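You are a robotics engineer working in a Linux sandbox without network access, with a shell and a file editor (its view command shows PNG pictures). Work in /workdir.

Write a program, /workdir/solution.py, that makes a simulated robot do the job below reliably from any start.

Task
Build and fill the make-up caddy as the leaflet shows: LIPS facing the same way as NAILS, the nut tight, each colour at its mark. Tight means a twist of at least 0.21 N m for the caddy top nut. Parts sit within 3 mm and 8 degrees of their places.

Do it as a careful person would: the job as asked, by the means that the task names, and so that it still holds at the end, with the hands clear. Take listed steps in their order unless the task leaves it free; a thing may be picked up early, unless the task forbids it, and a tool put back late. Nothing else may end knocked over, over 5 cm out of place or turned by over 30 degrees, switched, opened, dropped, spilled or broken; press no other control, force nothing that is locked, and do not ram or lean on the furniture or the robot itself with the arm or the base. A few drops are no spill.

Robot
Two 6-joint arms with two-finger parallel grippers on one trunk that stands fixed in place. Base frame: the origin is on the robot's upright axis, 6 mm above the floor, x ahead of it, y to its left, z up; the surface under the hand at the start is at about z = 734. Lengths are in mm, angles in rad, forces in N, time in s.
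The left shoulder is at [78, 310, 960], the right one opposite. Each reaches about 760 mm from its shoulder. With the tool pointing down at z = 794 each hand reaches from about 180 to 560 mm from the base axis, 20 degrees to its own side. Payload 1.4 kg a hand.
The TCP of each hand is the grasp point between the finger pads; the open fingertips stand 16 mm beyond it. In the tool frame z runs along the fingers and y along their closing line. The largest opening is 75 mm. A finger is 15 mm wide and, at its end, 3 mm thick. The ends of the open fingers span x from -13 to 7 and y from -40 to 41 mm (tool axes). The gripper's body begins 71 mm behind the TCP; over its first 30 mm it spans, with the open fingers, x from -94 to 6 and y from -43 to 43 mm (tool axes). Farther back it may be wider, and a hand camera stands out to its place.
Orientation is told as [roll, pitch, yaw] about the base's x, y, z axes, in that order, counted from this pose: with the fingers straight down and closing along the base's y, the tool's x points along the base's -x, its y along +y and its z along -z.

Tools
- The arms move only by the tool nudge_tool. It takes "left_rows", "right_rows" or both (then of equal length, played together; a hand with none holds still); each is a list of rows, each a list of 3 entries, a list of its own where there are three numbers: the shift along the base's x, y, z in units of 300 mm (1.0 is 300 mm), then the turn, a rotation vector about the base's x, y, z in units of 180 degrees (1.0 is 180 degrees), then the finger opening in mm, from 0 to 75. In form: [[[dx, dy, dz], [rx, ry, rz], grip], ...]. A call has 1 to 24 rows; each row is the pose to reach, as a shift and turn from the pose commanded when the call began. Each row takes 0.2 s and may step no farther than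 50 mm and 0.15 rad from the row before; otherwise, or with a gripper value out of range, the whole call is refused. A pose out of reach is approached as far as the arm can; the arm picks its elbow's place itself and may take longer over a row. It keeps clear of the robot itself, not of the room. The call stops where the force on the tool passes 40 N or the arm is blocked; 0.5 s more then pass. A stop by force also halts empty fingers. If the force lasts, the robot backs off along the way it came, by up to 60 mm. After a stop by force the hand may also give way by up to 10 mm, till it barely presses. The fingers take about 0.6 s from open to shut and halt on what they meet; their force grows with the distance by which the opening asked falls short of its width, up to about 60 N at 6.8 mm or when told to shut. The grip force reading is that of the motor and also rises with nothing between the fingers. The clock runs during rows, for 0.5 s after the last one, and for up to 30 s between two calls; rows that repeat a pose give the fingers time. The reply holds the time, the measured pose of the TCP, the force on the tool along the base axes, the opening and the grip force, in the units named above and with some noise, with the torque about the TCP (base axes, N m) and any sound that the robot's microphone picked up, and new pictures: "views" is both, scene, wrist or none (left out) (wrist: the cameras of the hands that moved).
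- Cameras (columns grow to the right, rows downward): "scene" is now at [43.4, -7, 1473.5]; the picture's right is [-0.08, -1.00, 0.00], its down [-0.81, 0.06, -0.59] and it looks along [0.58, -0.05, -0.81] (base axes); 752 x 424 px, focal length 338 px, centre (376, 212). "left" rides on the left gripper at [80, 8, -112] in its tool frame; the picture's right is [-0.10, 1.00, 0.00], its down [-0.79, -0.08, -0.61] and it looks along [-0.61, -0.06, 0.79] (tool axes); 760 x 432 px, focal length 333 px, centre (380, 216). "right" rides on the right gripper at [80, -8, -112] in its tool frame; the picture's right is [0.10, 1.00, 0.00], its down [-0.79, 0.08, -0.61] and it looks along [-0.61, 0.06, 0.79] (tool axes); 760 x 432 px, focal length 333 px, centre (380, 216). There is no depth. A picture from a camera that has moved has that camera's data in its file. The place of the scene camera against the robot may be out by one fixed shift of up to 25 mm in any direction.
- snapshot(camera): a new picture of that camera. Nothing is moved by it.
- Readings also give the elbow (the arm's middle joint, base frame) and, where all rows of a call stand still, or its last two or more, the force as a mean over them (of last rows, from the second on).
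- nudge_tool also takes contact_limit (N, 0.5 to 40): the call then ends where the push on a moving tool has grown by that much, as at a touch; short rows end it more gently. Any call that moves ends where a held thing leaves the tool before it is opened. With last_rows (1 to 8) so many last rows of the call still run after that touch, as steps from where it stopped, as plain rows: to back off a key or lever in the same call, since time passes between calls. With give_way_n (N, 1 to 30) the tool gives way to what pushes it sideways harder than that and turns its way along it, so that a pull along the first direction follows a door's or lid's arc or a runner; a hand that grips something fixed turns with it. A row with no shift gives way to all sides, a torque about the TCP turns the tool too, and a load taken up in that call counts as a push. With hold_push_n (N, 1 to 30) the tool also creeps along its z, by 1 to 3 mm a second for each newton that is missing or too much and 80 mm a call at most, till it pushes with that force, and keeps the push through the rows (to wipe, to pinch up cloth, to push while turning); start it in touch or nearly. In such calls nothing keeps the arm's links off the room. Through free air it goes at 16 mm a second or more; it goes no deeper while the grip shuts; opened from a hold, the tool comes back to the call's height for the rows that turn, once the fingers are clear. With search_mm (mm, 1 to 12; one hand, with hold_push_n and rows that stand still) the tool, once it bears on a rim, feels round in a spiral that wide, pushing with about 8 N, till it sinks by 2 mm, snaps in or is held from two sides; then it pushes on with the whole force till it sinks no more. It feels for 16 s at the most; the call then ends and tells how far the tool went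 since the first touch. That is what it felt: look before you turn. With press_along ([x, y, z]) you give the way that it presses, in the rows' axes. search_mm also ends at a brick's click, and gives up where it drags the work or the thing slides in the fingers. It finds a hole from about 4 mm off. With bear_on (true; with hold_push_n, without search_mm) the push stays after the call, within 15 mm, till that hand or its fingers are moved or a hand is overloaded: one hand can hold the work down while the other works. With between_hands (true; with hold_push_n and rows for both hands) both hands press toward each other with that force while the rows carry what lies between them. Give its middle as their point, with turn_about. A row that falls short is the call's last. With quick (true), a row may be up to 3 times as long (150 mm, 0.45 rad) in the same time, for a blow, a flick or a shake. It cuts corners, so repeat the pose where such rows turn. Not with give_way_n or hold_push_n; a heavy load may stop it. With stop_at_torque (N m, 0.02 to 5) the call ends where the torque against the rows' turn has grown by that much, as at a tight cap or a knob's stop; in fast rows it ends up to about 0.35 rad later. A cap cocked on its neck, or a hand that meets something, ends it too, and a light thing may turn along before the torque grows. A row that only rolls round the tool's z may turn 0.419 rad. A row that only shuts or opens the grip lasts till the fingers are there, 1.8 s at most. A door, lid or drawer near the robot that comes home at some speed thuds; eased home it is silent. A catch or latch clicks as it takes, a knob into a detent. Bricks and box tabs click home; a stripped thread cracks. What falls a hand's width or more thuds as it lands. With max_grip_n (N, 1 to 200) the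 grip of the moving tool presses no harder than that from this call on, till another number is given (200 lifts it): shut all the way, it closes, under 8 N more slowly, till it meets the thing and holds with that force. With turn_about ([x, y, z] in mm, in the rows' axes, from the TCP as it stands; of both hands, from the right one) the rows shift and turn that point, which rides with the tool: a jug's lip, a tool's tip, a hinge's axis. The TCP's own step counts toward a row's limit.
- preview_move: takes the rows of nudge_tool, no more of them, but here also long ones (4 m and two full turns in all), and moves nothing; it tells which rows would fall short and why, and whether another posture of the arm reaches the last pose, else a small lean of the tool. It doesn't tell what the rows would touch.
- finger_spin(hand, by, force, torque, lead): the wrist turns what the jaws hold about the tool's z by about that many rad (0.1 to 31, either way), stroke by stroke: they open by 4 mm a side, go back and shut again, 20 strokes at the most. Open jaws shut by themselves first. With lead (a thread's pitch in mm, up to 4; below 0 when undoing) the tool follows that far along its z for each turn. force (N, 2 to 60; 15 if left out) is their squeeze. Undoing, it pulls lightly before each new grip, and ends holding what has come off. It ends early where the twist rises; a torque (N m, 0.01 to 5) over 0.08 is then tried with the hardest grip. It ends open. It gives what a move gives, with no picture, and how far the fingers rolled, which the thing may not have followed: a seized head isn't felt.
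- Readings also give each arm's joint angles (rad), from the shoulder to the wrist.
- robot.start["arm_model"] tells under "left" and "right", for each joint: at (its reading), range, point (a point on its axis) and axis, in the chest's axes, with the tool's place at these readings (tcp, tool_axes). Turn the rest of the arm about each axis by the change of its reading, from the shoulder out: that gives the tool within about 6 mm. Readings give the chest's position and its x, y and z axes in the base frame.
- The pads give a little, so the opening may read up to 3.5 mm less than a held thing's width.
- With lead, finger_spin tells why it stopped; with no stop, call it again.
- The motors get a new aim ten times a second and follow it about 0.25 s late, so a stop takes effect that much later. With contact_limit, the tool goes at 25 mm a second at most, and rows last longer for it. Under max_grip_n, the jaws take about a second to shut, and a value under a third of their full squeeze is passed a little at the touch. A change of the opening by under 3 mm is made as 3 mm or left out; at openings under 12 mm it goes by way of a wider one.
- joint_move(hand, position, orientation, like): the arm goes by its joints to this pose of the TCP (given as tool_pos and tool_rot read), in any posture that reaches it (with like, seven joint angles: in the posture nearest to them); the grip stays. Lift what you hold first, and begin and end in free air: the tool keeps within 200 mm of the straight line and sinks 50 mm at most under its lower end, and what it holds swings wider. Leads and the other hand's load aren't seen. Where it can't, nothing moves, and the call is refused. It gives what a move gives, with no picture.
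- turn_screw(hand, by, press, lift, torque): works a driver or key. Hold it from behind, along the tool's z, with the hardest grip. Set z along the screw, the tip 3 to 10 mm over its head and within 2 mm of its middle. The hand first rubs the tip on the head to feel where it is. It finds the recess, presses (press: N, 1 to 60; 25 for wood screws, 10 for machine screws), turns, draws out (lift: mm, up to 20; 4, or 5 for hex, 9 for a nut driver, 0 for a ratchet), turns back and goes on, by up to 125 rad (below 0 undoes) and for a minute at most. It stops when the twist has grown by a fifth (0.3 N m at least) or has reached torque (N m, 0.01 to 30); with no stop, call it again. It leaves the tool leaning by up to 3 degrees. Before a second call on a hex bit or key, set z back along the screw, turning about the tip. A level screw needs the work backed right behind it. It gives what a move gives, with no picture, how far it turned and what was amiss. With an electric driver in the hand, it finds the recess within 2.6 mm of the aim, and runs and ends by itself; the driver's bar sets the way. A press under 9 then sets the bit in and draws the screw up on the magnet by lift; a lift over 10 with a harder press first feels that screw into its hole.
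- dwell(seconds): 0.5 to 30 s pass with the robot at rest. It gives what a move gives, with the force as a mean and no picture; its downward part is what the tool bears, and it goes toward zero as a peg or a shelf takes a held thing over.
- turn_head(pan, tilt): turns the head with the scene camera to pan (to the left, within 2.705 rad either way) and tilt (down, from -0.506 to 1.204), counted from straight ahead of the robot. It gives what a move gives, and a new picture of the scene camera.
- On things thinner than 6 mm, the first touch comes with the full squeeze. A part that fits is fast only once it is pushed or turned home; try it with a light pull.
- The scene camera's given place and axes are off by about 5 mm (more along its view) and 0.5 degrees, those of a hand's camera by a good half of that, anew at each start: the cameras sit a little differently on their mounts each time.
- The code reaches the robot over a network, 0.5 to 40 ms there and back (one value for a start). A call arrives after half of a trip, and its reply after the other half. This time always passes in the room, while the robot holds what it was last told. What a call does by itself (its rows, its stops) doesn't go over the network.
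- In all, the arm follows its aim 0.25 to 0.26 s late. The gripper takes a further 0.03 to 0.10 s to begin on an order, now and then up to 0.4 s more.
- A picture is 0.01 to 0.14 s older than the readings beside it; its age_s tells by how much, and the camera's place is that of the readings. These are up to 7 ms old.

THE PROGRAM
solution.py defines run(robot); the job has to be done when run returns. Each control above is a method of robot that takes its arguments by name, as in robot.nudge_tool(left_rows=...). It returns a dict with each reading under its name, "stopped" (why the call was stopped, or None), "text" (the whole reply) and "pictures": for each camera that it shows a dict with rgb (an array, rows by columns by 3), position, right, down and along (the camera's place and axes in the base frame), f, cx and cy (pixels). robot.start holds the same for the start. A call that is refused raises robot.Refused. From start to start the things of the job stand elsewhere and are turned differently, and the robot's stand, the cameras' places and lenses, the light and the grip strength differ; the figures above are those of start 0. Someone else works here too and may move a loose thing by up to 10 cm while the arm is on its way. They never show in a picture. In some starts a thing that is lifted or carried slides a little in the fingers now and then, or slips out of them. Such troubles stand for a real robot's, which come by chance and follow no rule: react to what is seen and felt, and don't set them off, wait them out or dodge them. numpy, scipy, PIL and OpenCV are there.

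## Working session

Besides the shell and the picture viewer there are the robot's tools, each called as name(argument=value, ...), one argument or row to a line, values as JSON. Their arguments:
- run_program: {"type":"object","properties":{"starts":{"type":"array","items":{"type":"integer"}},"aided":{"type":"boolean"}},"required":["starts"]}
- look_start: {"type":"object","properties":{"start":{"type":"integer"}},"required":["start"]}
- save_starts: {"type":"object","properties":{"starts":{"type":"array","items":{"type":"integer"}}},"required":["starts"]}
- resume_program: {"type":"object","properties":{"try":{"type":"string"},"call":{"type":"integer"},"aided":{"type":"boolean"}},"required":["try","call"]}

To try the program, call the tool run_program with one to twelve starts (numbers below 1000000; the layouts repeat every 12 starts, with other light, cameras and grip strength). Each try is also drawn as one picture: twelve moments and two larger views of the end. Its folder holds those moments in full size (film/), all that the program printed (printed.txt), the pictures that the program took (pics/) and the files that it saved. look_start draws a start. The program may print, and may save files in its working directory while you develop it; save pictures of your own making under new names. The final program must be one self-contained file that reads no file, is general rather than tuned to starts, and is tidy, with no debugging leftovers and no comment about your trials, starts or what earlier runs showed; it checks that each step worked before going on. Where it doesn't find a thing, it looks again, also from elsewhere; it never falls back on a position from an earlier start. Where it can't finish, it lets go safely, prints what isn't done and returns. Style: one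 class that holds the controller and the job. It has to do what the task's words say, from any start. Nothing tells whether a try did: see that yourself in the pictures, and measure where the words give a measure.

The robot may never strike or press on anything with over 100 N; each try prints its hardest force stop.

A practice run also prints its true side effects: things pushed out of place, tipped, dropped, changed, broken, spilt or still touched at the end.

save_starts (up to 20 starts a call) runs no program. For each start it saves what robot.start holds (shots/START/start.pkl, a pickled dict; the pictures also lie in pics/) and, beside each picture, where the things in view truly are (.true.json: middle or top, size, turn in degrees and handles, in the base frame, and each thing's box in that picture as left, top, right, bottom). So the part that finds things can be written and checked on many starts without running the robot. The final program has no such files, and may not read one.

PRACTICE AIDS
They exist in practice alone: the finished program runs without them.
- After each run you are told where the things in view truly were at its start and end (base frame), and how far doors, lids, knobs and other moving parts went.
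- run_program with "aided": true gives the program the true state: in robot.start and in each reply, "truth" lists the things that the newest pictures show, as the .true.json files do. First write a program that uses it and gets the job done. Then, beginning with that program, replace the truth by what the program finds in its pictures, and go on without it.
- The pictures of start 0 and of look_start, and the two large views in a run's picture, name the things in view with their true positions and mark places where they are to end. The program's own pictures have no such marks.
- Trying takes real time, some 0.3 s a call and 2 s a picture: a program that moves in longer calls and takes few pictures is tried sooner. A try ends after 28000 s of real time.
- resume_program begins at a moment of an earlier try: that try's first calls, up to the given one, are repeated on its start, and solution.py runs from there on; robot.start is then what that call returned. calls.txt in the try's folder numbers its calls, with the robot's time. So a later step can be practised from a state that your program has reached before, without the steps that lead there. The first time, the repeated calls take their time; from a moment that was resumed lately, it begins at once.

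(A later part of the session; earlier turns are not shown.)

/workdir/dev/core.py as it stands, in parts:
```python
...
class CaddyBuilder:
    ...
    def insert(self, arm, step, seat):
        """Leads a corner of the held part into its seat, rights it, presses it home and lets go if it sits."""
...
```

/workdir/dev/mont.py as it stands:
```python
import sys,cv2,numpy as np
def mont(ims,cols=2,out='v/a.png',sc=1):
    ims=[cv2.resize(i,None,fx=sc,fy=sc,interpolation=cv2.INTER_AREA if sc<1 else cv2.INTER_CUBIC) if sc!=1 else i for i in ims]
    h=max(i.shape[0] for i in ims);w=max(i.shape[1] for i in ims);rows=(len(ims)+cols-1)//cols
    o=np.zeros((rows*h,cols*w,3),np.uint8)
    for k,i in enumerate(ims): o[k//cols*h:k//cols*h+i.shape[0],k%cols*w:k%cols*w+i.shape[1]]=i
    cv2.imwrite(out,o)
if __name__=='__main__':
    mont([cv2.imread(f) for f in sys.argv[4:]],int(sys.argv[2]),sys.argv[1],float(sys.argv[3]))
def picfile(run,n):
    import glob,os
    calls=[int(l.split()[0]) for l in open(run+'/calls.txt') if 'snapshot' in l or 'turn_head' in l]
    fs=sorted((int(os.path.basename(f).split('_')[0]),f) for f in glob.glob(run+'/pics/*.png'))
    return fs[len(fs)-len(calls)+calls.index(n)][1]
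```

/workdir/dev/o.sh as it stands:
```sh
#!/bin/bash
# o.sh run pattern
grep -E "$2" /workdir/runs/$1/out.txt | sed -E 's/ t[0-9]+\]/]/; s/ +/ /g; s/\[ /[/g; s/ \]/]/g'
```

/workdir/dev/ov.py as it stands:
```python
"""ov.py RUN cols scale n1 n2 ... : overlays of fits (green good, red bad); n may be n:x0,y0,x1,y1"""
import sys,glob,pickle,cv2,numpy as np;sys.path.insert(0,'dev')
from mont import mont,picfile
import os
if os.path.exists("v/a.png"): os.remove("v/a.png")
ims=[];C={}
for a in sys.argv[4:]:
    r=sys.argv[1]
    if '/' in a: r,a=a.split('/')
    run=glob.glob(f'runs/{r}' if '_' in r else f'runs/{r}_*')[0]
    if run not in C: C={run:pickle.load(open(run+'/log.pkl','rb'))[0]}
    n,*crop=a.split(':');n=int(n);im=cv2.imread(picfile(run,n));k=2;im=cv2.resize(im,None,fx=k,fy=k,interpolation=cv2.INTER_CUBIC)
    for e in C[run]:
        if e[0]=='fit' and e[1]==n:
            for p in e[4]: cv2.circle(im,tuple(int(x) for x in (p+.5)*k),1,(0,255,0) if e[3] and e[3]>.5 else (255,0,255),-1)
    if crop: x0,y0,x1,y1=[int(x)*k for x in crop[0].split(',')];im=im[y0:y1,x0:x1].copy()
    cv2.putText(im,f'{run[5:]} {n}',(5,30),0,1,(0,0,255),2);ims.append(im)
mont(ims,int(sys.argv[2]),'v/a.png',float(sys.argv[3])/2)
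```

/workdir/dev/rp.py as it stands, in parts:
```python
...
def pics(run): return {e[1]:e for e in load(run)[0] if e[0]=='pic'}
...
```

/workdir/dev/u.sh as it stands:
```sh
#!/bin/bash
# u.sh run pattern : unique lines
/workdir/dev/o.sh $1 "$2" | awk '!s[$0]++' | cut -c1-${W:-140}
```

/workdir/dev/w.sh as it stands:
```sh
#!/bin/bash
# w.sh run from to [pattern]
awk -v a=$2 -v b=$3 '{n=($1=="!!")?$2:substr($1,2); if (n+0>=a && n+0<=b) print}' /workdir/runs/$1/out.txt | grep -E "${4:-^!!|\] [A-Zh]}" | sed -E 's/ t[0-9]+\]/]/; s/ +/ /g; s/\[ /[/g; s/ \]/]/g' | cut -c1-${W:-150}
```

run_program(
  starts=[60,61,62,63,64,65,66,67,68,69,70,71],
  aided=true,
)

```text
start 60: the program ran to its end; ended at 2234 s after 1124 calls; force stops 0; side effects: none; picture: runs/022_start60/film.png
truly, at the start (base frame, mm): caddy base middle [544.0, -30.0, 803.0], turned -16.0 degrees; caddy divider middle [478.0, 287.0, 789.0], turned -93.0 degrees; caddy divider middle [513.0, 286.0, 789.0], turned -93.0 degrees; caddy divider middle [548.0, 284.0, 789.0], turned -93.0 degrees; caddy divider middle [583.0, 283.0, 789.0], turned -93.0 degrees; teal nail varnish middle [584.0, -369.0, 784.0], turned -83.0 degrees; yellow nail varnish middle [586.0, -269.0, 784.0], turned -103.0 degrees; blue nail varnish middle [633.0, -420.0, 784.0], turned -76.0 degrees; green nail varnish middle [635.0, -320.0, 784.0], turned -96.0 degrees; caddy top tier middle [720.0, 246.0, 768.0], turned 9.0 degrees; beige square lipstick middle [510.0, -342.0, 784.0], turned -91.0 degrees; pink square lipstick middle [448.0, -406.0, 784.0], turned -91.0 degrees; orange square lipstick middle [511.0, -277.0, 784.0], turned -91.0 degrees; red square lipstick middle [450.0, -341.0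, 784.0], turned -91.0 degrees; purple square lipstick middle [508.0, -407.0, 784.0], turned -91.0 degrees; brown square lipstick middle [451.0, -276.0, 784.0], turned -91.0 degrees
truly, at the end (base frame, mm): caddy base middle [322.0, 22.0, 803.0], turned -62.0 degrees; caddy divider middle [345.0, -22.0, 792.0], turned -62.0 degrees; caddy divider middle [299.0, 66.0, 792.0], turned 117.0 degrees; caddy divider middle [366.0, 45.0, 792.0], turned 28.0 degrees; caddy divider middle [277.0, -2.0, 792.0], turned -153.0 degrees; teal nail varnish middle [230.0, 52.0, 787.0], turned -62.0 degrees; yellow nail varnish middle [295.0, -72.0, 787.0], turned 118.0 degrees; blue nail varnish middle [350.0, 115.0, 787.0], turned -62.0 degrees; green nail varnish middle [414.0, -8.0, 787.0], turned -152.0 degrees; caddy top tier middle [322.0, 22.0, 844.0], turned -63.0 degrees; beige square lipstick middle [278.0, 44.0, 877.0], turned -63.0 degrees; pink square lipstick middle [296.0, 9.0, 877.0], turned -64.0 degrees; orange square lipstick middle [314.0, -26.0, 877.0], turned -152.0 degrees; red square lipstick middle [330.0, 71.0, 877.0], turned 28.0 degrees; purple square lipstick middle [347.0, 35.0, 877.0], turned -153.0 degrees; brown square lipstick middle [366.0, 0.0, 877.0], turned -152.0 degrees
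The caddy is built and filled.

start 61: the program ran to its end; ended at 1691 s after 845 calls; force stops 0; side effects: none; picture: runs/022_start61/film.png
truly, at the start (base frame, mm): caddy base middle [490.0, -249.0, 811.0], turned -79.0 degrees; caddy divider middle [450.0, 95.0, 797.0], turned -101.0 degrees; caddy divider middle [484.0, 88.0, 797.0], turned -101.0 degrees; caddy divider middle [519.0, 81.0, 797.0], turned -101.0 degrees; caddy divider middle [553.0, 75.0, 797.0], turned -101.0 degrees; teal nail varnish middle [446.0, -558.0, 792.0], turned -100.0 degrees; yellow nail varnish middle [478.0, -463.0, 792.0], turned -120.0 degrees; blue nail varnish middle [478.0, -621.0, 792.0], turned -93.0 degrees; green nail varnish middle [510.0, -527.0, 792.0], turned -113.0 degrees; caddy top tier middle [667.0, 134.0, 775.0], turned 110.0 degrees; beige square lipstick middle [383.0, -511.0, 792.0], turned -108.0 degrees; pink square lipstick middle [306.0, -553.0, 792.0], turned -108.0 degrees; orange square lipstick middle [404.0, -449.0, 792.0], turned -108.0 degrees; red square lipstick middle [326.0, -492.0, 792.0], turned -108.0 degrees; purple square lipstick middle [363.0, -572.0, 792.0], turned -108.0 degrees; brown square lipstick middle [347.0, -430.0, 792.0], turned -108.0 degrees
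truly, at the end (base frame, mm): caddy base middle [341.0, -198.0, 811.0], turned -5.0 degrees; caddy divider middle [390.0, -202.0, 800.0], turned -5.0 degrees; caddy divider middle [290.0, -194.0, 800.0], turned 175.0 degrees; caddy divider middle [345.0, -148.0, 800.0], turned 85.0 degrees; caddy divider middle [336.0, -248.0, 800.0], turned -95.0 degrees; teal nail varnish middle [265.0, -260.0, 795.0], turned -5.0 degrees; yellow nail varnish middle [404.0, -272.0, 795.0], turned -94.0 degrees; blue nail varnish middle [277.0, -124.0, 795.0], turned 84.0 degrees; green nail varnish middle [415.0, -136.0, 795.0], turned 175.0 degrees; caddy top tier middle [341.0, -198.0, 852.0], turned -4.0 degrees; beige square lipstick middle [299.0, -224.0, 885.0], turned -95.0 degrees; pink square lipstick middle [339.0, -227.0, 885.0], turned -4.0 degrees; orange square lipstick middle [379.0, -230.0, 884.0], turned -93.0 degrees; red square lipstick middle [303.0, -167.0, 885.0], turned -4.0 degrees; purple square lipstick middle [342.0, -168.0, 885.0], turned -4.0 degrees; brown square lipstick middle [383.0, -171.0, 884.0], turned -4.0 degrees
The caddy is built and filled.

start 62: the program ran to its end; ended at 2067 s after 991 calls; force stops 0; side effects: none; picture: runs/022_start62/film.png
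truly, at the start (base frame, mm): caddy base middle [492.0, 21.0, 800.0], turned -158.0 degrees; caddy divider middle [388.0, 367.0, 787.0], turned -84.0 degrees; caddy divider middle [423.0, 370.0, 787.0], turned -84.0 degrees; caddy divider middle [458.0, 374.0, 787.0], turned -84.0 degrees; caddy divider middle [493.0, 378.0, 787.0], turned -84.0 degrees; teal nail varnish middle [634.0, -260.0, 781.0], turned -76.0 degrees; yellow nail varnish middle [624.0, -161.0, 781.0], turned -96.0 degrees; blue nail varnish middle [688.0, -305.0, 781.0], turned -69.0 degrees; green nail varnish middle [678.0, -205.0, 781.0], turned -89.0 degrees; caddy top tier middle [580.0, 343.0, 765.0], turned -99.0 degrees; beige square lipstick middle [557.0, -242.0, 781.0], turned -84.0 degrees; pink square lipstick middle [503.0, -313.0, 781.0], turned -84.0 degrees; orange square lipstick middle [550.0, -178.0, 781.0], turned -84.0 degrees; red square lipstick middle [497.0, -248.0, 781.0], turned -84.0 degrees; purple square lipstick middle [563.0, -307.0, 781.0], turned -84.0 degrees; brown square lipstick middle [490.0, -184.0, 781.0], turned -84.0 degrees
truly, at the end (base frame, mm): caddy base middle [335.0, 20.0, 800.0], turned -158.0 degrees; caddy divider middle [289.0, 1.0, 789.0], turned -158.0 degrees; caddy divider middle [382.0, 39.0, 790.0], turned 22.0 degrees; caddy divider middle [354.0, -27.0, 790.0], turned -68.0 degrees; caddy divider middle [317.0, 66.0, 790.0], turned 112.0 degrees; teal nail varnish middle [375.0, 109.0, 784.0], turned 22.0 degrees; yellow nail varnish middle [245.0, 58.0, 784.0], turned 21.0 degrees; blue nail varnish middle [425.0, -17.0, 784.0], turned 22.0 degrees; green nail varnish middle [296.0, -69.0, 784.0], turned 21.0 degrees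; caddy top tier middle [335.0, 20.0, 841.0], turned -158.0 degrees; beige square lipstick middle [361.0, 62.0, 874.0], turned -69.0 degrees; pink square lipstick middle [324.0, 46.0, 874.0], turned 23.0 degrees; orange square lipstick middle [287.0, 31.0, 874.0], turned -69.0 degrees; red square lipstick middle [382.0, 7.0, 874.0], turned -68.0 degrees; purple square lipstick middle [346.0, -7.0, 874.0], turned 23.0 degrees; brown square lipstick middle [308.0, -22.0, 874.0], turned -68.0 degrees
The caddy is built and filled.

start 63: the program ran to its end; ended at 2429 s after 1204 calls; force stops 0; side effects: none; picture: runs/022_start63/film.png
truly, at the start (base frame, mm): caddy base middle [494.0, -63.0, 808.0], turned -97.0 degrees; caddy divider middle [550.0, 276.0, 794.0], turned -93.0 degrees; caddy divider middle [585.0, 275.0, 794.0], turned -93.0 degrees; teal nail varnish middle [555.0, -355.0, 789.0], turned -82.0 degrees; yellow nail varnish middle [555.0, -255.0, 789.0], turned -102.0 degrees; blue nail varnish middle [605.0, -405.0, 789.0], turned -75.0 degrees; green nail varnish middle [605.0, -305.0, 789.0], turned -95.0 degrees; caddy top tier middle [683.0, 308.0, 773.0], turned -43.0 degrees; beige square lipstick middle [480.0, -329.0, 789.0], turned -90.0 degrees; pink square lipstick middle [420.0, -394.0, 789.0], turned -90.0 degrees; orange square lipstick middle [480.0, -264.0, 789.0], turned -90.0 degrees; red square lipstick middle [420.0, -329.0, 789.0], turned -90.0 degrees; purple square lipstick middle [480.0, -394.0, 789.0], turned -90.0 degrees; brown square lipstick middle [420.0, -264.0, 789.0], turned -90.0 degrees; caddy top nut middle [525.0, 177.0, 765.0], turned -93.0 degrees; small washing tub middle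 [480.0, -573.0, 791.0], turned -97.0 degrees
truly, at the end (base frame, mm): caddy base middle [340.0, 21.0, 808.0], turned -68.0 degrees; caddy divider middle [358.0, -26.0, 797.0], turned -68.0 degrees; caddy divider middle [321.0, 66.0, 797.0], turned 111.0 degrees; caddy divider middle [386.0, 38.0, 797.0], turned 22.0 degrees; caddy divider middle [294.0, 2.0, 797.0], turned -159.0 degrees; teal nail varnish middle [251.0, 60.0, 792.0], turned 22.0 degrees; yellow nail varnish middle [303.0, -70.0, 792.0], turned -68.0 degrees; blue nail varnish middle [377.0, 111.0, 792.0], turned -156.0 degrees; green nail varnish middle [428.0, -20.0, 792.0], turned -68.0 degrees; caddy top tier middle [340.0, 20.0, 848.0], turned -67.0 degrees; beige square lipstick middle [298.0, 46.0, 882.0], turned -66.0 degrees; pink square lipstick middle [314.0, 9.0, 881.0], turned -67.0 degrees; orange square lipstick middle [329.0, -28.0, 881.0], turned -67.0 degrees; red square lipstick middle [352.0, 68.0, 882.0], turned 113.0 degrees; purple square lipstick middle [367.0, 32.0, 882.0], turned -68.0 degrees; brown square lipstick middle [383.0, -5.0, 881.0], turned 113.0 degrees
The caddy is built and filled.

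start 64: the program ran to its end; ended at 1976 s after 973 calls; force stops 0; side effects: none; picture: runs/022_start64/film.png
truly, at the start (base frame, mm): caddy base middle [505.0, -37.0, 808.0], turned -107.0 degrees; caddy divider middle [407.0, 276.0, 794.0], turned -83.0 degrees; caddy divider middle [441.0, 280.0, 794.0], turned -83.0 degrees; caddy divider middle [476.0, 284.0, 794.0], turned -83.0 degrees; caddy divider middle [511.0, 288.0, 794.0], turned -83.0 degrees; teal nail varnish middle [632.0, -347.0, 788.0], turned -77.0 degrees; yellow nail varnish middle [623.0, -248.0, 788.0], turned -97.0 degrees; blue nail varnish middle [686.0, -392.0, 788.0], turned -70.0 degrees; green nail varnish middle [677.0, -293.0, 788.0], turned -90.0 degrees; caddy top tier middle [622.0, 367.0, 772.0], turned 28.0 degrees; beige square lipstick middle [555.0, -329.0, 788.0], turned -85.0 degrees; pink square lipstick middle [501.0, -399.0, 788.0], turned -85.0 degrees; orange square lipstick middle [549.0, -264.0, 788.0], turned -85.0 degrees; red square lipstick middle [495.0, -334.0, 788.0], turned -85.0 degrees; purple square lipstick middle [561.0, -394.0, 788.0], turned -85.0 degrees; brown square lipstick middle [489.0, -270.0, 788.0], turned -85.0 degrees
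truly, at the end (base frame, mm): caddy base middle [298.0, 1.0, 808.0], turned 29.0 degrees; caddy divider middle [341.0, 26.0, 797.0], turned 29.0 degrees; caddy divider middle [254.0, -23.0, 797.0], turned -151.0 degrees; caddy divider middle [273.0, 45.0, 797.0], turned 119.0 degrees; caddy divider middle [322.0, -42.0, 797.0], turned -61.0 degrees; teal nail varnish middle [270.0, -93.0, 791.0], turned 29.0 degrees; yellow nail varnish middle [392.0, -24.0, 791.0], turned -151.0 degrees; blue nail varnish middle [203.0, 26.0, 791.0], turned 31.0 degrees; green nail varnish middle [325.0, 94.0, 791.0], turned -151.0 degrees; caddy top tier middle [298.0, 1.0, 848.0], turned 30.0 degrees; beige square lipstick middle [278.0, -43.0, 881.0], turned -60.0 degrees; pink square lipstick middle [312.0, -25.0, 881.0], turned 30.0 degrees; orange square lipstick middle [348.0, -5.0, 881.0], turned -61.0 degrees; red square lipstick middle [249.0, 7.0, 881.0], turned 29.0 degrees; purple square lipstick middle [284.0, 27.0, 881.0], turned 30.0 degrees; brown square lipstick middle [319.0, 47.0, 881.0], turned 29.0 degrees
The caddy is built and filled.

start 65: the program ran to its end; ended at 2356 s after 1173 calls; force stops 0; side effects: none; picture: runs/022_start65/film.png
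truly, at the start (base frame, mm): caddy base middle [476.0, 43.0, 812.0], turned 135.0 degrees; caddy divider middle [434.0, 359.0, 798.0], turned -88.0 degrees; caddy divider middle [469.0, 360.0, 798.0], turned -88.0 degrees; caddy divider middle [504.0, 362.0, 798.0], turned -88.0 degrees; caddy divider middle [539.0, 363.0, 798.0], turned -88.0 degrees; teal nail varnish middle [608.0, -267.0, 793.0], turned -79.0 degrees; yellow nail varnish middle [603.0, -167.0, 793.0], turned -99.0 degrees; blue nail varnish middle [660.0, -315.0, 793.0], turned -72.0 degrees; green nail varnish middle [655.0, -215.0, 793.0], turned -92.0 degrees; caddy top tier middle [628.0, 403.0, 777.0], turned 57.0 degrees; beige square lipstick middle [532.0, -246.0, 793.0], turned -87.0 degrees; pink square lipstick middle [475.0, -314.0, 793.0], turned -87.0 degrees; orange square lipstick middle [528.0, -181.0, 793.0], turned -87.0 degrees; red square lipstick middle [472.0, -249.0, 793.0], turned -87.0 degrees; purple square lipstick middle [535.0, -311.0, 793.0], turned -87.0 degrees; brown square lipstick middle [469.0, -184.0, 793.0], turned -87.0 degrees
truly, at the end (base frame, mm): caddy base middle [348.0, 33.0, 812.0], turned 41.0 degrees; caddy divider middle [385.0, 66.0, 801.0], turned 41.0 degrees; caddy divider middle [310.0, 0.0, 802.0], turned -139.0 degrees; caddy divider middle [315.0, 70.0, 801.0], turned 131.0 degrees; caddy divider middle [380.0, -5.0, 801.0], turned -49.0 degrees; teal nail varnish middle [339.0, -64.0, 796.0], turned -139.0 degrees; yellow nail varnish middle [445.0, 28.0, 796.0], turned -139.0 degrees; blue nail varnish middle [250.0, 38.0, 796.0], turned 42.0 degrees; green nail varnish middle [355.0, 130.0, 796.0], turned -49.0 degrees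; caddy top tier middle [347.0, 33.0, 853.0], turned 42.0 degrees; beige square lipstick middle [337.0, -15.0, 886.0], turned -47.0 degrees; pink square lipstick middle [366.0, 12.0, 886.0], turned 132.0 degrees; orange square lipstick middle [397.0, 38.0, 886.0], turned -48.0 degrees; red square lipstick middle [298.0, 29.0, 886.0], turned 41.0 degrees; purple square lipstick middle [328.0, 56.0, 886.0], turned 131.0 degrees; brown square lipstick middle [359.0, 82.0, 886.0], turned -48.0 degrees
The caddy is built and filled.

start 66: the program ran to its end; ended at 3021 s after 1269 calls; force stops 0; side effects: none; picture: runs/022_start66/film.png
truly, at the start (base frame, mm): caddy base middle [544.0, -52.0, 801.0], turned -106.0 degrees; caddy divider middle [465.0, 296.0, 788.0], turned -93.0 degrees; caddy divider middle [500.0, 295.0, 788.0], turned -93.0 degrees; caddy divider middle [535.0, 293.0, 788.0], turned -93.0 degrees; caddy divider middle [570.0, 291.0, 788.0], turned -93.0 degrees; teal nail varnish middle [572.0, -353.0, 782.0], turned -78.0 degrees; yellow nail varnish middle [565.0, -253.0, 782.0], turned -98.0 degrees; blue nail varnish middle [625.0, -399.0, 782.0], turned -71.0 degrees; green nail varnish middle [618.0, -299.0, 782.0], turned -91.0 degrees; caddy top tier middle [684.0, 343.0, 766.0], turned -120.0 degrees; beige square lipstick middle [495.0, -333.0, 782.0], turned -86.0 degrees; pink square lipstick middle [440.0, -402.0, 782.0], turned -86.0 degrees; orange square lipstick middle [491.0, -268.0, 782.0], turned -86.0 degrees; red square lipstick middle [435.0, -337.0, 782.0], turned -86.0 degrees; purple square lipstick middle [500.0, -398.0, 782.0], turned -86.0 degrees; brown square lipstick middle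 [431.0, -272.0, 782.0], turned -86.0 degrees
truly, at the end (base frame, mm): caddy base middle [321.0, 34.0, 801.0], turned -61.0 degrees; caddy divider middle [345.0, -10.0, 791.0], turned -61.0 degrees; caddy divider middle [476.0, 196.0, 764.0], turned 3.0 degrees; caddy divider middle [365.0, 58.0, 791.0], turned 29.0 degrees; caddy divider middle [278.0, 9.0, 791.0], turned -151.0 degrees; teal nail varnish middle [227.0, 62.0, 785.0], turned 118.0 degrees; yellow nail varnish middle [296.0, -60.0, 785.0], turned 28.0 degrees; blue nail varnish middle [346.0, 128.0, 785.0], turned 31.0 degrees; green nail varnish middle [414.0, 6.0, 785.0], turned -61.0 degrees; caddy top tier middle [320.0, 34.0, 842.0], turned -61.0 degrees; beige square lipstick middle [276.0, 55.0, 875.0], turned 29.0 degrees; pink square lipstick middle [295.0, 20.0, 875.0], turned 30.0 degrees; orange square lipstick middle [314.0, -15.0, 875.0], turned -61.0 degrees; red square lipstick middle [326.0, 84.0, 875.0], turned 29.0 degrees; purple square lipstick middle [345.0, 49.0, 875.0], turned 119.0 degrees; brown square lipstick middle [365.0, 14.0, 875.0], turned -60.0 degrees
GAVE UP divider
GAVE UP nut
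The caddy is built and filled.

start 67: the program ran to its end; ended at 1960 s after 939 calls; force stops 0; side effects: none; picture: runs/022_start67/film.png
truly, at the start (base frame, mm): caddy base middle [539.0, -39.0, 798.0], turned 28.0 degrees; caddy divider middle [387.0, 303.0, 785.0], turned -83.0 degrees; caddy divider middle [422.0, 307.0, 785.0], turned -83.0 degrees; caddy divider middle [457.0, 311.0, 785.0], turned -83.0 degrees; caddy divider middle [491.0, 316.0, 785.0], turned -83.0 degrees; teal nail varnish middle [598.0, -332.0, 779.0], turned -74.0 degrees; yellow nail varnish middle [584.0, -233.0, 779.0], turned -94.0 degrees; blue nail varnish middle [654.0, -375.0, 779.0], turned -67.0 degrees; green nail varnish middle [640.0, -276.0, 779.0], turned -87.0 degrees; caddy top tier middle [582.0, 344.0, 763.0], turned -146.0 degrees; beige square lipstick middle [520.0, -318.0, 779.0], turned -82.0 degrees; pink square lipstick middle [469.0, -390.0, 779.0], turned -82.0 degrees; orange square lipstick middle [511.0, -253.0, 779.0], turned -82.0 degrees; red square lipstick middle [461.0, -326.0, 779.0], turned -82.0 degrees; purple square lipstick middle [529.0, -382.0, 779.0], turned -82.0 degrees; brown square lipstick middle [452.0, -261.0, 779.0], turned -82.0 degrees
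truly, at the end (base frame, mm): caddy base middle [340.0, 5.0, 798.0], turned 37.0 degrees; caddy divider middle [380.0, 35.0, 787.0], turned 37.0 degrees; caddy divider middle [301.0, -25.0, 788.0], turned -143.0 degrees; caddy divider middle [310.0, 45.0, 788.0], turned 127.0 degrees; caddy divider middle [371.0, -35.0, 788.0], turned -53.0 degrees; teal nail varnish middle [326.0, -92.0, 782.0], turned -53.0 degrees; yellow nail varnish middle [437.0, -7.0, 782.0], turned -53.0 degrees; blue nail varnish middle [243.0, 17.0, 782.0], turned 38.0 degrees; green nail varnish middle [355.0, 101.0, 782.0], turned 125.0 degrees; caddy top tier middle [340.0, 5.0, 839.0], turned 37.0 degrees; beige square lipstick middle [326.0, -42.0, 872.0], turned 37.0 degrees; pink square lipstick middle [358.0, -18.0, 872.0], turned 37.0 degrees; orange square lipstick middle [390.0, 6.0, 872.0], turned -56.0 degrees; red square lipstick middle [291.0, 4.0, 872.0], turned 37.0 degrees; purple square lipstick middle [323.0, 28.0, 872.0], turned 127.0 degrees; brown square lipstick middle [355.0, 52.0, 872.0], turned -51.0 degrees
The caddy is built and filled.

start 68: the program ran to its end; ended at 532 s after 294 calls; force stops 0; side effects: mc divider3 is still touched; picture: runs/022_start68/film.png
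truly, at the start (base frame, mm): caddy base middle [484.0, -96.0, 797.0], turned 124.0 degrees; caddy divider middle [442.0, 240.0, 784.0], turned -88.0 degrees; caddy divider middle [477.0, 241.0, 784.0], turned -88.0 degrees; caddy divider middle [512.0, 243.0, 784.0], turned -88.0 degrees; caddy divider middle [547.0, 244.0, 784.0], turned -88.0 degrees; teal nail varnish middle [605.0, -402.0, 778.0], turned -83.0 degrees; yellow nail varnish middle [607.0, -302.0, 778.0], turned -103.0 degrees; blue nail varnish middle [654.0, -453.0, 778.0], turned -76.0 degrees; green nail varnish middle [656.0, -353.0, 778.0], turned -96.0 degrees; caddy top tier middle [692.0, 198.0, 762.0], turned -179.0 degrees; beige square lipstick middle [531.0, -376.0, 778.0], turned -91.0 degrees; pink square lipstick middle [469.0, -439.0, 778.0], turned -91.0 degrees; orange square lipstick middle [532.0, -311.0, 778.0], turned -91.0 degrees; red square lipstick middle [471.0, -374.0, 778.0], turned -91.0 degrees; purple square lipstick middle [529.0, -441.0, 778.0], turned -91.0 degrees; brown square lipstick middle [472.0, -309.0, 778.0], turned -91.0 degrees
truly, at the end (base frame, mm): caddy base middle [305.0, -8.0, 797.0], turned 125.0 degrees; caddy divider middle [277.0, 33.0, 787.0], turned 125.0 degrees; caddy divider middle [334.0, -49.0, 787.0], turned -55.0 degrees; caddy divider middle [265.0, -36.0, 787.0], turned -145.0 degrees; caddy divider middle [358.0, 31.0, 805.0], turned -115.0 degrees; teal nail varnish middle [605.0, -402.0, 778.0], turned -83.0 degrees; yellow nail varnish middle [607.0, -302.0, 778.0], turned -103.0 degrees; blue nail varnish middle [654.0, -453.0, 778.0], turned -76.0 degrees; green nail varnish middle [656.0, -353.0, 778.0], turned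 -96.0 degrees; caddy top tier middle [692.0, 198.0, 762.0], turned -179.0 degrees; beige square lipstick middle [531.0, -376.0, 778.0], turned -91.0 degrees; pink square lipstick middle [469.0, -439.0, 778.0], turned -91.0 degrees; orange square lipstick middle [532.0, -311.0, 778.0], turned -91.0 degrees; red square lipstick middle [471.0, -374.0, 778.0], turned -91.0 degrees; purple square lipstick middle [529.0, -441.0, 778.0], turned -91.0 degrees; brown square lipstick middle [472.0, -309.0, 778.0], turned -91.0 degrees
GAVE UP divider
GAVE UP green varnish
GAVE UP blue varnish
GAVE UP yellow varnish
GAVE UP teal varnish
GAVE UP tier
Stopped: tier: there is no place to set it down. Not done: nut, brown lipstick, purple lipstick, red lipstick, orange lipstick, pink lipstick, beige lipstick.
The hands could not be cleared: there is no place to set it down.

start 69: the program ran to its end; ended at 1811 s after 900 calls; force stops 0; side effects: none; picture: runs/022_start69/film.png
truly, at the start (base frame, mm): caddy base middle [494.0, -59.0, 800.0], turned 109.0 degrees; caddy divider middle [343.0, 286.0, 786.0], turned -69.0 degrees; caddy divider middle [376.0, 299.0, 786.0], turned -69.0 degrees; caddy divider middle [408.0, 312.0, 786.0], turned -69.0 degrees; caddy divider middle [441.0, 324.0, 786.0], turned -69.0 degrees; teal nail varnish middle [643.0, -309.0, 781.0], turned -70.0 degrees; yellow nail varnish middle [623.0, -211.0, 781.0], turned -90.0 degrees; blue nail varnish middle [702.0, -347.0, 781.0], turned -63.0 degrees; green nail varnish middle [682.0, -249.0, 781.0], turned -83.0 degrees; caddy top tier middle [574.0, 205.0, 764.0], turned 14.0 degrees; beige square lipstick middle [565.0, -299.0, 781.0], turned -78.0 degrees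; pink square lipstick middle [519.0, -375.0, 781.0], turned -78.0 degrees; orange square lipstick middle [551.0, -236.0, 781.0], turned -78.0 degrees; red square lipstick middle [506.0, -312.0, 781.0], turned -78.0 degrees; purple square lipstick middle [578.0, -363.0, 781.0], turned -78.0 degrees; brown square lipstick middle [493.0, -248.0, 781.0], turned -78.0 degrees
truly, at the end (base frame, mm): caddy base middle [337.0, -22.0, 800.0], turned 34.0 degrees; caddy divider middle [379.0, 6.0, 789.0], turned 33.0 degrees; caddy divider middle [295.0, -50.0, 789.0], turned -147.0 degrees; caddy divider middle [310.0, 20.0, 789.0], turned 124.0 degrees; caddy divider middle [365.0, -63.0, 789.0], turned -57.0 degrees; teal nail varnish middle [316.0, -118.0, 784.0], turned 34.0 degrees; yellow nail varnish middle [433.0, -40.0, 784.0], turned -56.0 degrees; blue nail varnish middle [241.0, -4.0, 784.0], turned 35.0 degrees; green nail varnish middle [357.0, 73.0, 784.0], turned -56.0 degrees; caddy top tier middle [337.0, -21.0, 840.0], turned 34.0 degrees; beige square lipstick middle [320.0, -67.0, 874.0], turned 124.0 degrees; pink square lipstick middle [353.0, -45.0, 873.0], turned 125.0 degrees; orange square lipstick middle [387.0, -24.0, 873.0], turned -57.0 degrees; red square lipstick middle [288.0, -19.0, 874.0], turned -55.0 degrees; purple square lipstick middle [321.0, 4.0, 873.0], turned 33.0 degrees; brown square lipstick middle [355.0, 26.0, 873.0], turned -57.0 degrees
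The caddy is built and filled.

start 70: the program ran to its end; ended at 2061 s after 1031 calls; force stops 0; side effects: none; picture: runs/022_start70/film.png
truly, at the start (base frame, mm): caddy base middle [521.0, -185.0, 795.0], turned -1.0 degrees; caddy divider middle [441.0, 237.0, 781.0], turned -96.0 degrees; caddy divider middle [475.0, 234.0, 781.0], turned -96.0 degrees; caddy divider middle [510.0, 230.0, 781.0], turned -96.0 degrees; caddy divider middle [545.0, 227.0, 781.0], turned -96.0 degrees; teal nail varnish middle [542.0, -456.0, 776.0], turned -87.0 degrees; yellow nail varnish middle [551.0, -356.0, 776.0], turned -107.0 degrees; blue nail varnish middle [588.0, -510.0, 776.0], turned -80.0 degrees; green nail varnish middle [596.0, -411.0, 776.0], turned -100.0 degrees; caddy top tier middle [688.0, 189.0, 759.0], turned -178.0 degrees; beige square lipstick middle [470.0, -425.0, 776.0], turned -95.0 degrees; pink square lipstick middle [404.0, -484.0, 776.0], turned -95.0 degrees; orange square lipstick middle [475.0, -360.0, 776.0], turned -95.0 degrees; red square lipstick middle [410.0, -420.0, 776.0], turned -95.0 degrees; purple square lipstick middle [464.0, -490.0, 776.0], turned -95.0 degrees; brown square lipstick middle [415.0, -355.0, 776.0], turned -95.0 degrees
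truly, at the end (base frame, mm): caddy base middle [330.0, -45.0, 795.0], turned 114.0 degrees; caddy divider middle [310.0, 0.0, 784.0], turned 114.0 degrees; caddy divider middle [351.0, -91.0, 784.0], turned -66.0 degrees; caddy divider middle [285.0, -66.0, 784.0], turned -156.0 degrees; caddy divider middle [376.0, -25.0, 784.0], turned 24.0 degrees; teal nail varnish middle [420.0, -81.0, 779.0], turned 23.0 degrees; yellow nail varnish middle [365.0, 46.0, 779.0], turned 114.0 degrees; blue nail varnish middle [296.0, -137.0, 779.0], turned 24.0 degrees; green nail varnish middle [239.0, -9.0, 779.0], turned 25.0 degrees; caddy top tier middle [330.0, -45.0, 836.0], turned 115.0 degrees; beige square lipstick middle [373.0, -69.0, 869.0], turned 25.0 degrees; pink square lipstick middle [357.0, -33.0, 869.0], turned 24.0 degrees; orange square lipstick middle [340.0, 3.0, 868.0], turned -157.0 degrees; red square lipstick middle [321.0, -94.0, 869.0], turned 115.0 degrees; purple square lipstick middle [305.0, -58.0, 869.0], turned 25.0 degrees; brown square lipstick middle [288.0, -21.0, 868.0], turned 25.0 degrees
The caddy is built and filled.

start 71: the program ran to its end; ended at 3545 s after 1648 calls; force stops 0; side effects: none; picture: runs/022_start71/film.png
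truly, at the start (base frame, mm): caddy base middle [508.0, 42.0, 795.0], turned -162.0 degrees; caddy divider middle [403.0, 356.0, 782.0], turned -85.0 degrees; caddy divider middle [438.0, 358.0, 782.0], turned -85.0 degrees; caddy divider middle [473.0, 361.0, 782.0], turned -85.0 degrees; caddy divider middle [508.0, 364.0, 782.0], turned -85.0 degrees; teal nail varnish middle [548.0, -287.0, 776.0], turned -79.0 degrees; yellow nail varnish middle [543.0, -187.0, 776.0], turned -99.0 degrees; blue nail varnish middle [600.0, -334.0, 776.0], turned -72.0 degrees; green nail varnish middle [595.0, -234.0, 776.0], turned -92.0 degrees; caddy top tier middle [603.0, 420.0, 760.0], turned 146.0 degrees; beige square lipstick middle [471.0, -266.0, 776.0], turned -87.0 degrees; pink square lipstick middle [415.0, -333.0, 776.0], turned -87.0 degrees; orange square lipstick middle [468.0, -201.0, 776.0], turned -87.0 degrees; red square lipstick middle [412.0, -269.0, 776.0], turned -87.0 degrees; purple square lipstick middle [475.0, -330.0, 776.0], turned -87.0 degrees; brown square lipstick middle [408.0, -204.0, 776.0], turned -87.0 degrees
truly, at the end (base frame, mm): caddy base middle [320.0, -10.0, 795.0], turned 117.0 degrees; caddy divider middle [298.0, 34.0, 784.0], turned 117.0 degrees; caddy divider middle [343.0, -55.0, 785.0], turned -64.0 degrees; caddy divider middle [276.0, -32.0, 785.0], turned -153.0 degrees; caddy divider middle [365.0, 12.0, 785.0], turned 27.0 degrees; teal nail varnish middle [413.0, -43.0, 779.0], turned 27.0 degrees; yellow nail varnish middle [351.0, 83.0, 779.0], turned 27.0 degrees; blue nail varnish middle [291.0, -103.0, 779.0], turned 28.0 degrees; green nail varnish middle [228.0, 22.0, 779.0], turned 26.0 degrees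; caddy top tier middle [320.0, -10.0, 836.0], turned 114.0 degrees; beige square lipstick middle [363.0, -35.0, 869.0], turned 115.0 degrees; pink square lipstick middle [347.0, 2.0, 869.0], turned -66.0 degrees; orange square lipstick middle [330.0, 39.0, 869.0], turned -156.0 degrees; red square lipstick middle [311.0, -58.0, 869.0], turned 23.0 degrees; purple square lipstick middle [217.0, -116.0, 743.0], turned 30.0 degrees; brown square lipstick middle [278.0, 14.0, 869.0], turned 24.0 degrees
GAVE UP purple lipstick
The caddy is built and filled.
```

```bash
cd /workdir; cp -r dev/src dev/src_022; P='^!!|DROP|LOST|RESTAGE |SETDOWN|SETBACK|GAVEUP|DRAG|DISLODGE|TOOK False|INSERTED.*False|SITS.*False'; W=125 dev/u.sh 021_start68 x >/dev/null 2>&1; echo == 68; W=135 dev/u.sh 022_start68 "$P|HOVER divider" | head -24; echo == 66;  W=110 dev/u.sh 022_start66 "$P" | grep -v -E 'varnish|lipstick|thud|torque' | head -50
```

```text
== 68
[88] HOVER divider [1 1]
[120] HOVER divider [1 1]
[148] HOVER divider [1 -1]
[180] HOVER divider [1 -1]
[180] DROP divider 16 18
!! 182 nudge_tool {'heard': 'thud'}
[183] SETBACK divider it slipped out of the fingers ['insert', 'hover', 'approach', 'watch']
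[183] LOST divider [353.6 28.7 861.5] yaw 27.9 tilt 2.3
[195] TOOK False 24.2 [0.8 0.4 1.8 0.9 1.6 -1.8]
[205] HOVER divider [1 -1]
[220] HOVER divider [1 1]
[235] HOVER divider [-1 -1]
[249] HOVER divider [-1 1]
[264] HOVER divider [1 -1]
[279] HOVER divider [1 1]
[294] INSERTED divider False
[294] SETDOWN divider
[294] SETBACK divider there is no place to set it down ['free_hands']
[294] GAVEUP divider
[294] SETBACK green varnish there is no place to set it down ['free_hands']
[294] GAVEUP green varnish
[294] SETBACK blue varnish there is no place to set it down ['free_hands']
[294] GAVEUP blue varnish
[294] SETBACK yellow varnish there is no place to set it down ['free_hands']
== 66
[136] DROP divider 7 22
[138] SETBACK divider it slipped out of the fingers ['insert', 'hover', 'approach', 'watch']
[138] LOST divider [427.1 190.4 814.9] yaw -139.2 tilt 10.0
[143] RESTAGE divider 0
[143] DISLODGE divider [466.6 185. 763.7] yaw -25.2 tilt 91.6
[143] DRAG divider [466.6 185. 763.7] yaw -25.2 tilt 91.6 [17.5 -30.3] 30
[149] LOST divider [466.6 185. 763.7] yaw -25.2 tilt 91.6
[154] RESTAGE divider 0
[154] DISLODGE divider [480.9 161.9 764.4] yaw 1.9 tilt 89.7
[154] LOST divider [480.9 161.9 764.4] yaw 1.9 tilt 89.7
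[154] SETBACK divider it cannot be taken where it seems to be ['dislodge']
[177] RESTAGE divider 0
[177] DISLODGE divider [479.2 161.3 764.9] yaw 1.9 tilt 89.1
[177] DRAG divider [479.2 161.3 764.9] yaw 1.9 tilt 89.1 [17.5 30.3] 30
[183] LOST divider [479.2 161.3 764.9] yaw 1.9 tilt 89.1
[212] RESTAGE divider 57
[215] TOOK False 74.9 [0.2 1. 1. 1.3 1.5 -0.1]
[250] RESTAGE divider 104
[268] TOOK False 74.5 [0.3 0.9 1.2 1.2 1.8 -0.]
[268] RESTAGE divider 104
[284] TOOK False 74.9 [0.3 0.9 1.2 1.2 1.8 -0.]
[284] RESTAGE divider 104
[301] TOOK False 74.9 [0.3 0.9 1.2 1.2 1.8 -0.]
[301] RESTAGE divider 104
[304] TOOK False 74.9 [0.3 0.9 1.1 1.2 1.8 -0.]
[329] RESTAGE divider 79
[333] TOOK False 24.2 [0.3 0.8 2.1 -0.5 0.4 0.9]
[369] RESTAGE divider 0
[369] DISLODGE divider [465.6 170.8 764.3] yaw -17.4 tilt 89.5
[369] DRAG divider [465.6 170.8 764.3] yaw -17.4 tilt 89.5 [-17.5 -30.3] 30
[376] LOST divider [465.6 170.8 764.3] yaw -17.4 tilt 89.5
[408] TOOK False 24.2 [0.1 0.8 1.1 1.5 1.2 -1.9]
[443] RESTAGE divider 104
[447] TOOK False 74.9 [0.3 0.8 1.2 1.2 1.8 -0.]
[479] TOOK False 24.6 [0.1 0.8 1.1 1.5 1.2 -1.8]
[510] RESTAGE divider 112
[514] TOOK False 74.9 [0.3 0.9 1. 1.3 1.8 0.]
[514] RESTAGE divider 49
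[522] TOOK False 23.8 [0.6 1.3 0.5 0.4 0.6 0.]
[558] RESTAGE divider 0
[558] DISLODGE divider [466.7 174.4 766.] yaw -16.1 tilt 92.9
[558] DRAG divider [466.7 174.4 766.] yaw -16.1 tilt 92.9 [17.5 -30.3] 30
[565] LOST divider [466.7 174.4 766.] yaw -16.1 tilt 92.9
[594] RESTAGE divider 34
[597] TOOK False 74.9 [0.1 1.1 0.9 1.3 1.2 0.]
[654] SETBACK divider the divider was not found again ['locate']
[714] SETBACK divider the divider was not found again ['locate']
[714] GAVEUP divider
[987] RESTAGE nut 0
[987] DISLODGE nut [258.8 -39.3 774.5] yaw -163.4 tilt 90.3
```

```bash
cd /workdir; W=150 dev/w.sh 022_start68 183 222 '\] (hunt|TAKE|TOOK|WATCH|WORK|UPSET)'; echo; W=120 dev/w.sh 022_start66 177 335 'hunt divider True|TAKE'; python3 dev/ov.py 022_start66 3 0.55 143 212 250 >/dev/null; cp v/a.png v/b.png; python3 - <<'E'
import sys; sys.path.insert(0,'/workdir/dev')
from rp import *
print([n for n in pics('022_start68') if 183<n<222],[n for n in pics('022_start66') if 250<n<305])
E
```

```text
[186] hunt divider True 0.85 [350.3 36.4 759.6] yaw -147.4 tilt 10.1
[190] TAKE divider left [349.8 36.8 760.3] yaw -148.3 tilt 9.7 tilt 0 [-16. 0. 70.]
[195] TOOK False 24.2 [0.8 0.4 1.8 0.9 1.6 -1.8]
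[195] TAKE divider left [350.3 27.9 760.8] yaw -150.6 tilt 8.3 tilt 0 [-16. 0. 70.]
[203] TOOK True 5.0 [0.8 0.5 1.8 0.7 1.6 -1.9]
[205] WATCH [13.3 3.2 44.3] [-6.4 6.7 172.9] inhand [3.8 0.9 2.1 0.9 -0.4 -0.6] 5.0
[209] WATCH [-2. -2.2 126.7] [-0.9 -2.2 -1.4] inhand [8.6 0.8 5.6 0.8 -2.2 -0.2] 5.0
[212] WATCH [0.8 -2.9 56.7] [-0.8 3.2 -0.] inhand [9.4 1. 5.7 0.9 -3.5 -0.] 5.0
[215] WATCH [-3. 0.4 20.6] [-0.1 5. 0.2] inhand [9.5 0.9 5.9 1. -3.6 -0.2] 5.0
[217] WORK True [13.1 -16.8 15.4] [-3.4 -1.3 0.8] F [2.4, 0.6, 8.0]
[218] WATCH [13.7 -16.6 15.8] [-3.3 -1.2 0.9] inhand [9.6 0.9 5.9 0.9 -3.6 -0.2] 5.0

[192] hunt divider True 0.82 [444.1 216.7 755.9] yaw 76.9 tilt 20.9
[204] hunt divider True 0.7 [439.6 216.8 749.3] yaw 69.4 tilt 78.7
[212] TAKE divider left [443.1 217.1 753.5] yaw 72.8 tilt 77.8 tilt 74 [-0. 15.5 33.8]
[238] hunt divider True 0.78 [410.3 -29.3 763.7] yaw 30.1 tilt 89.4
[242] hunt divider True 0.82 [439.2 215.7 766.9] yaw 77.2 tilt 19.1
[248] hunt divider True 0.86 [444.4 214.8 755.7] yaw 76.7 tilt 50.0
[250] TAKE divider left [446.6 214.4 753.1] yaw 71.7 tilt 47.9 tilt 46 [-0. 13.3 40.]
[268] TAKE divider left [446.6 214.4 753.1] yaw 71.7 tilt 47.9 tilt 46 [-0. 13.3 40.]
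[284] TAKE divider left [446.6 214.4 753.1] yaw 71.7 tilt 47.9 tilt 46 [-0. 13.3 40.]
[301] TAKE divider left [446.6 214.4 753.1] yaw 71.7 tilt 47.9 tilt 46 [-0. 13.3 40.]
[309] hunt divider True 0.82 [441.3 215.3 766.1] yaw 75.8 tilt 22.8
[313] hunt divider True 0.79 [447.9 225.9 752.6] yaw 81.3 tilt 20.2
[327] hunt divider True 0.67 [330.5 35.1 764.2] yaw -152.8 tilt 77.4
[329] TAKE divider right [328.7 37.6 764.6] yaw -154.6 tilt 75.3 tilt 25 [-16.4 -0. 69.3]
[186, 188, 190, 193, 195, 198, 200, 202, 205, 208, 209, 211, 212, 215, 218] [254, 257, 260, 271, 274, 276, 287, 291, 293, 304]
```

```bash
cd /workdir; python3 dev/ov.py 022_start66 4 0.5 143 154 212 260 >/dev/null; cp v/a.png v/b.png; python3 dev/ov.py 022_start68 4 0.5 188 209 215 218 >/dev/null; python3 -c "
import cv2,numpy as np
cv2.imwrite('v/a.png',np.vstack([cv2.imread('v/b.png'),cv2.imread('v/a.png')]))"
```

```text
(no output)
```

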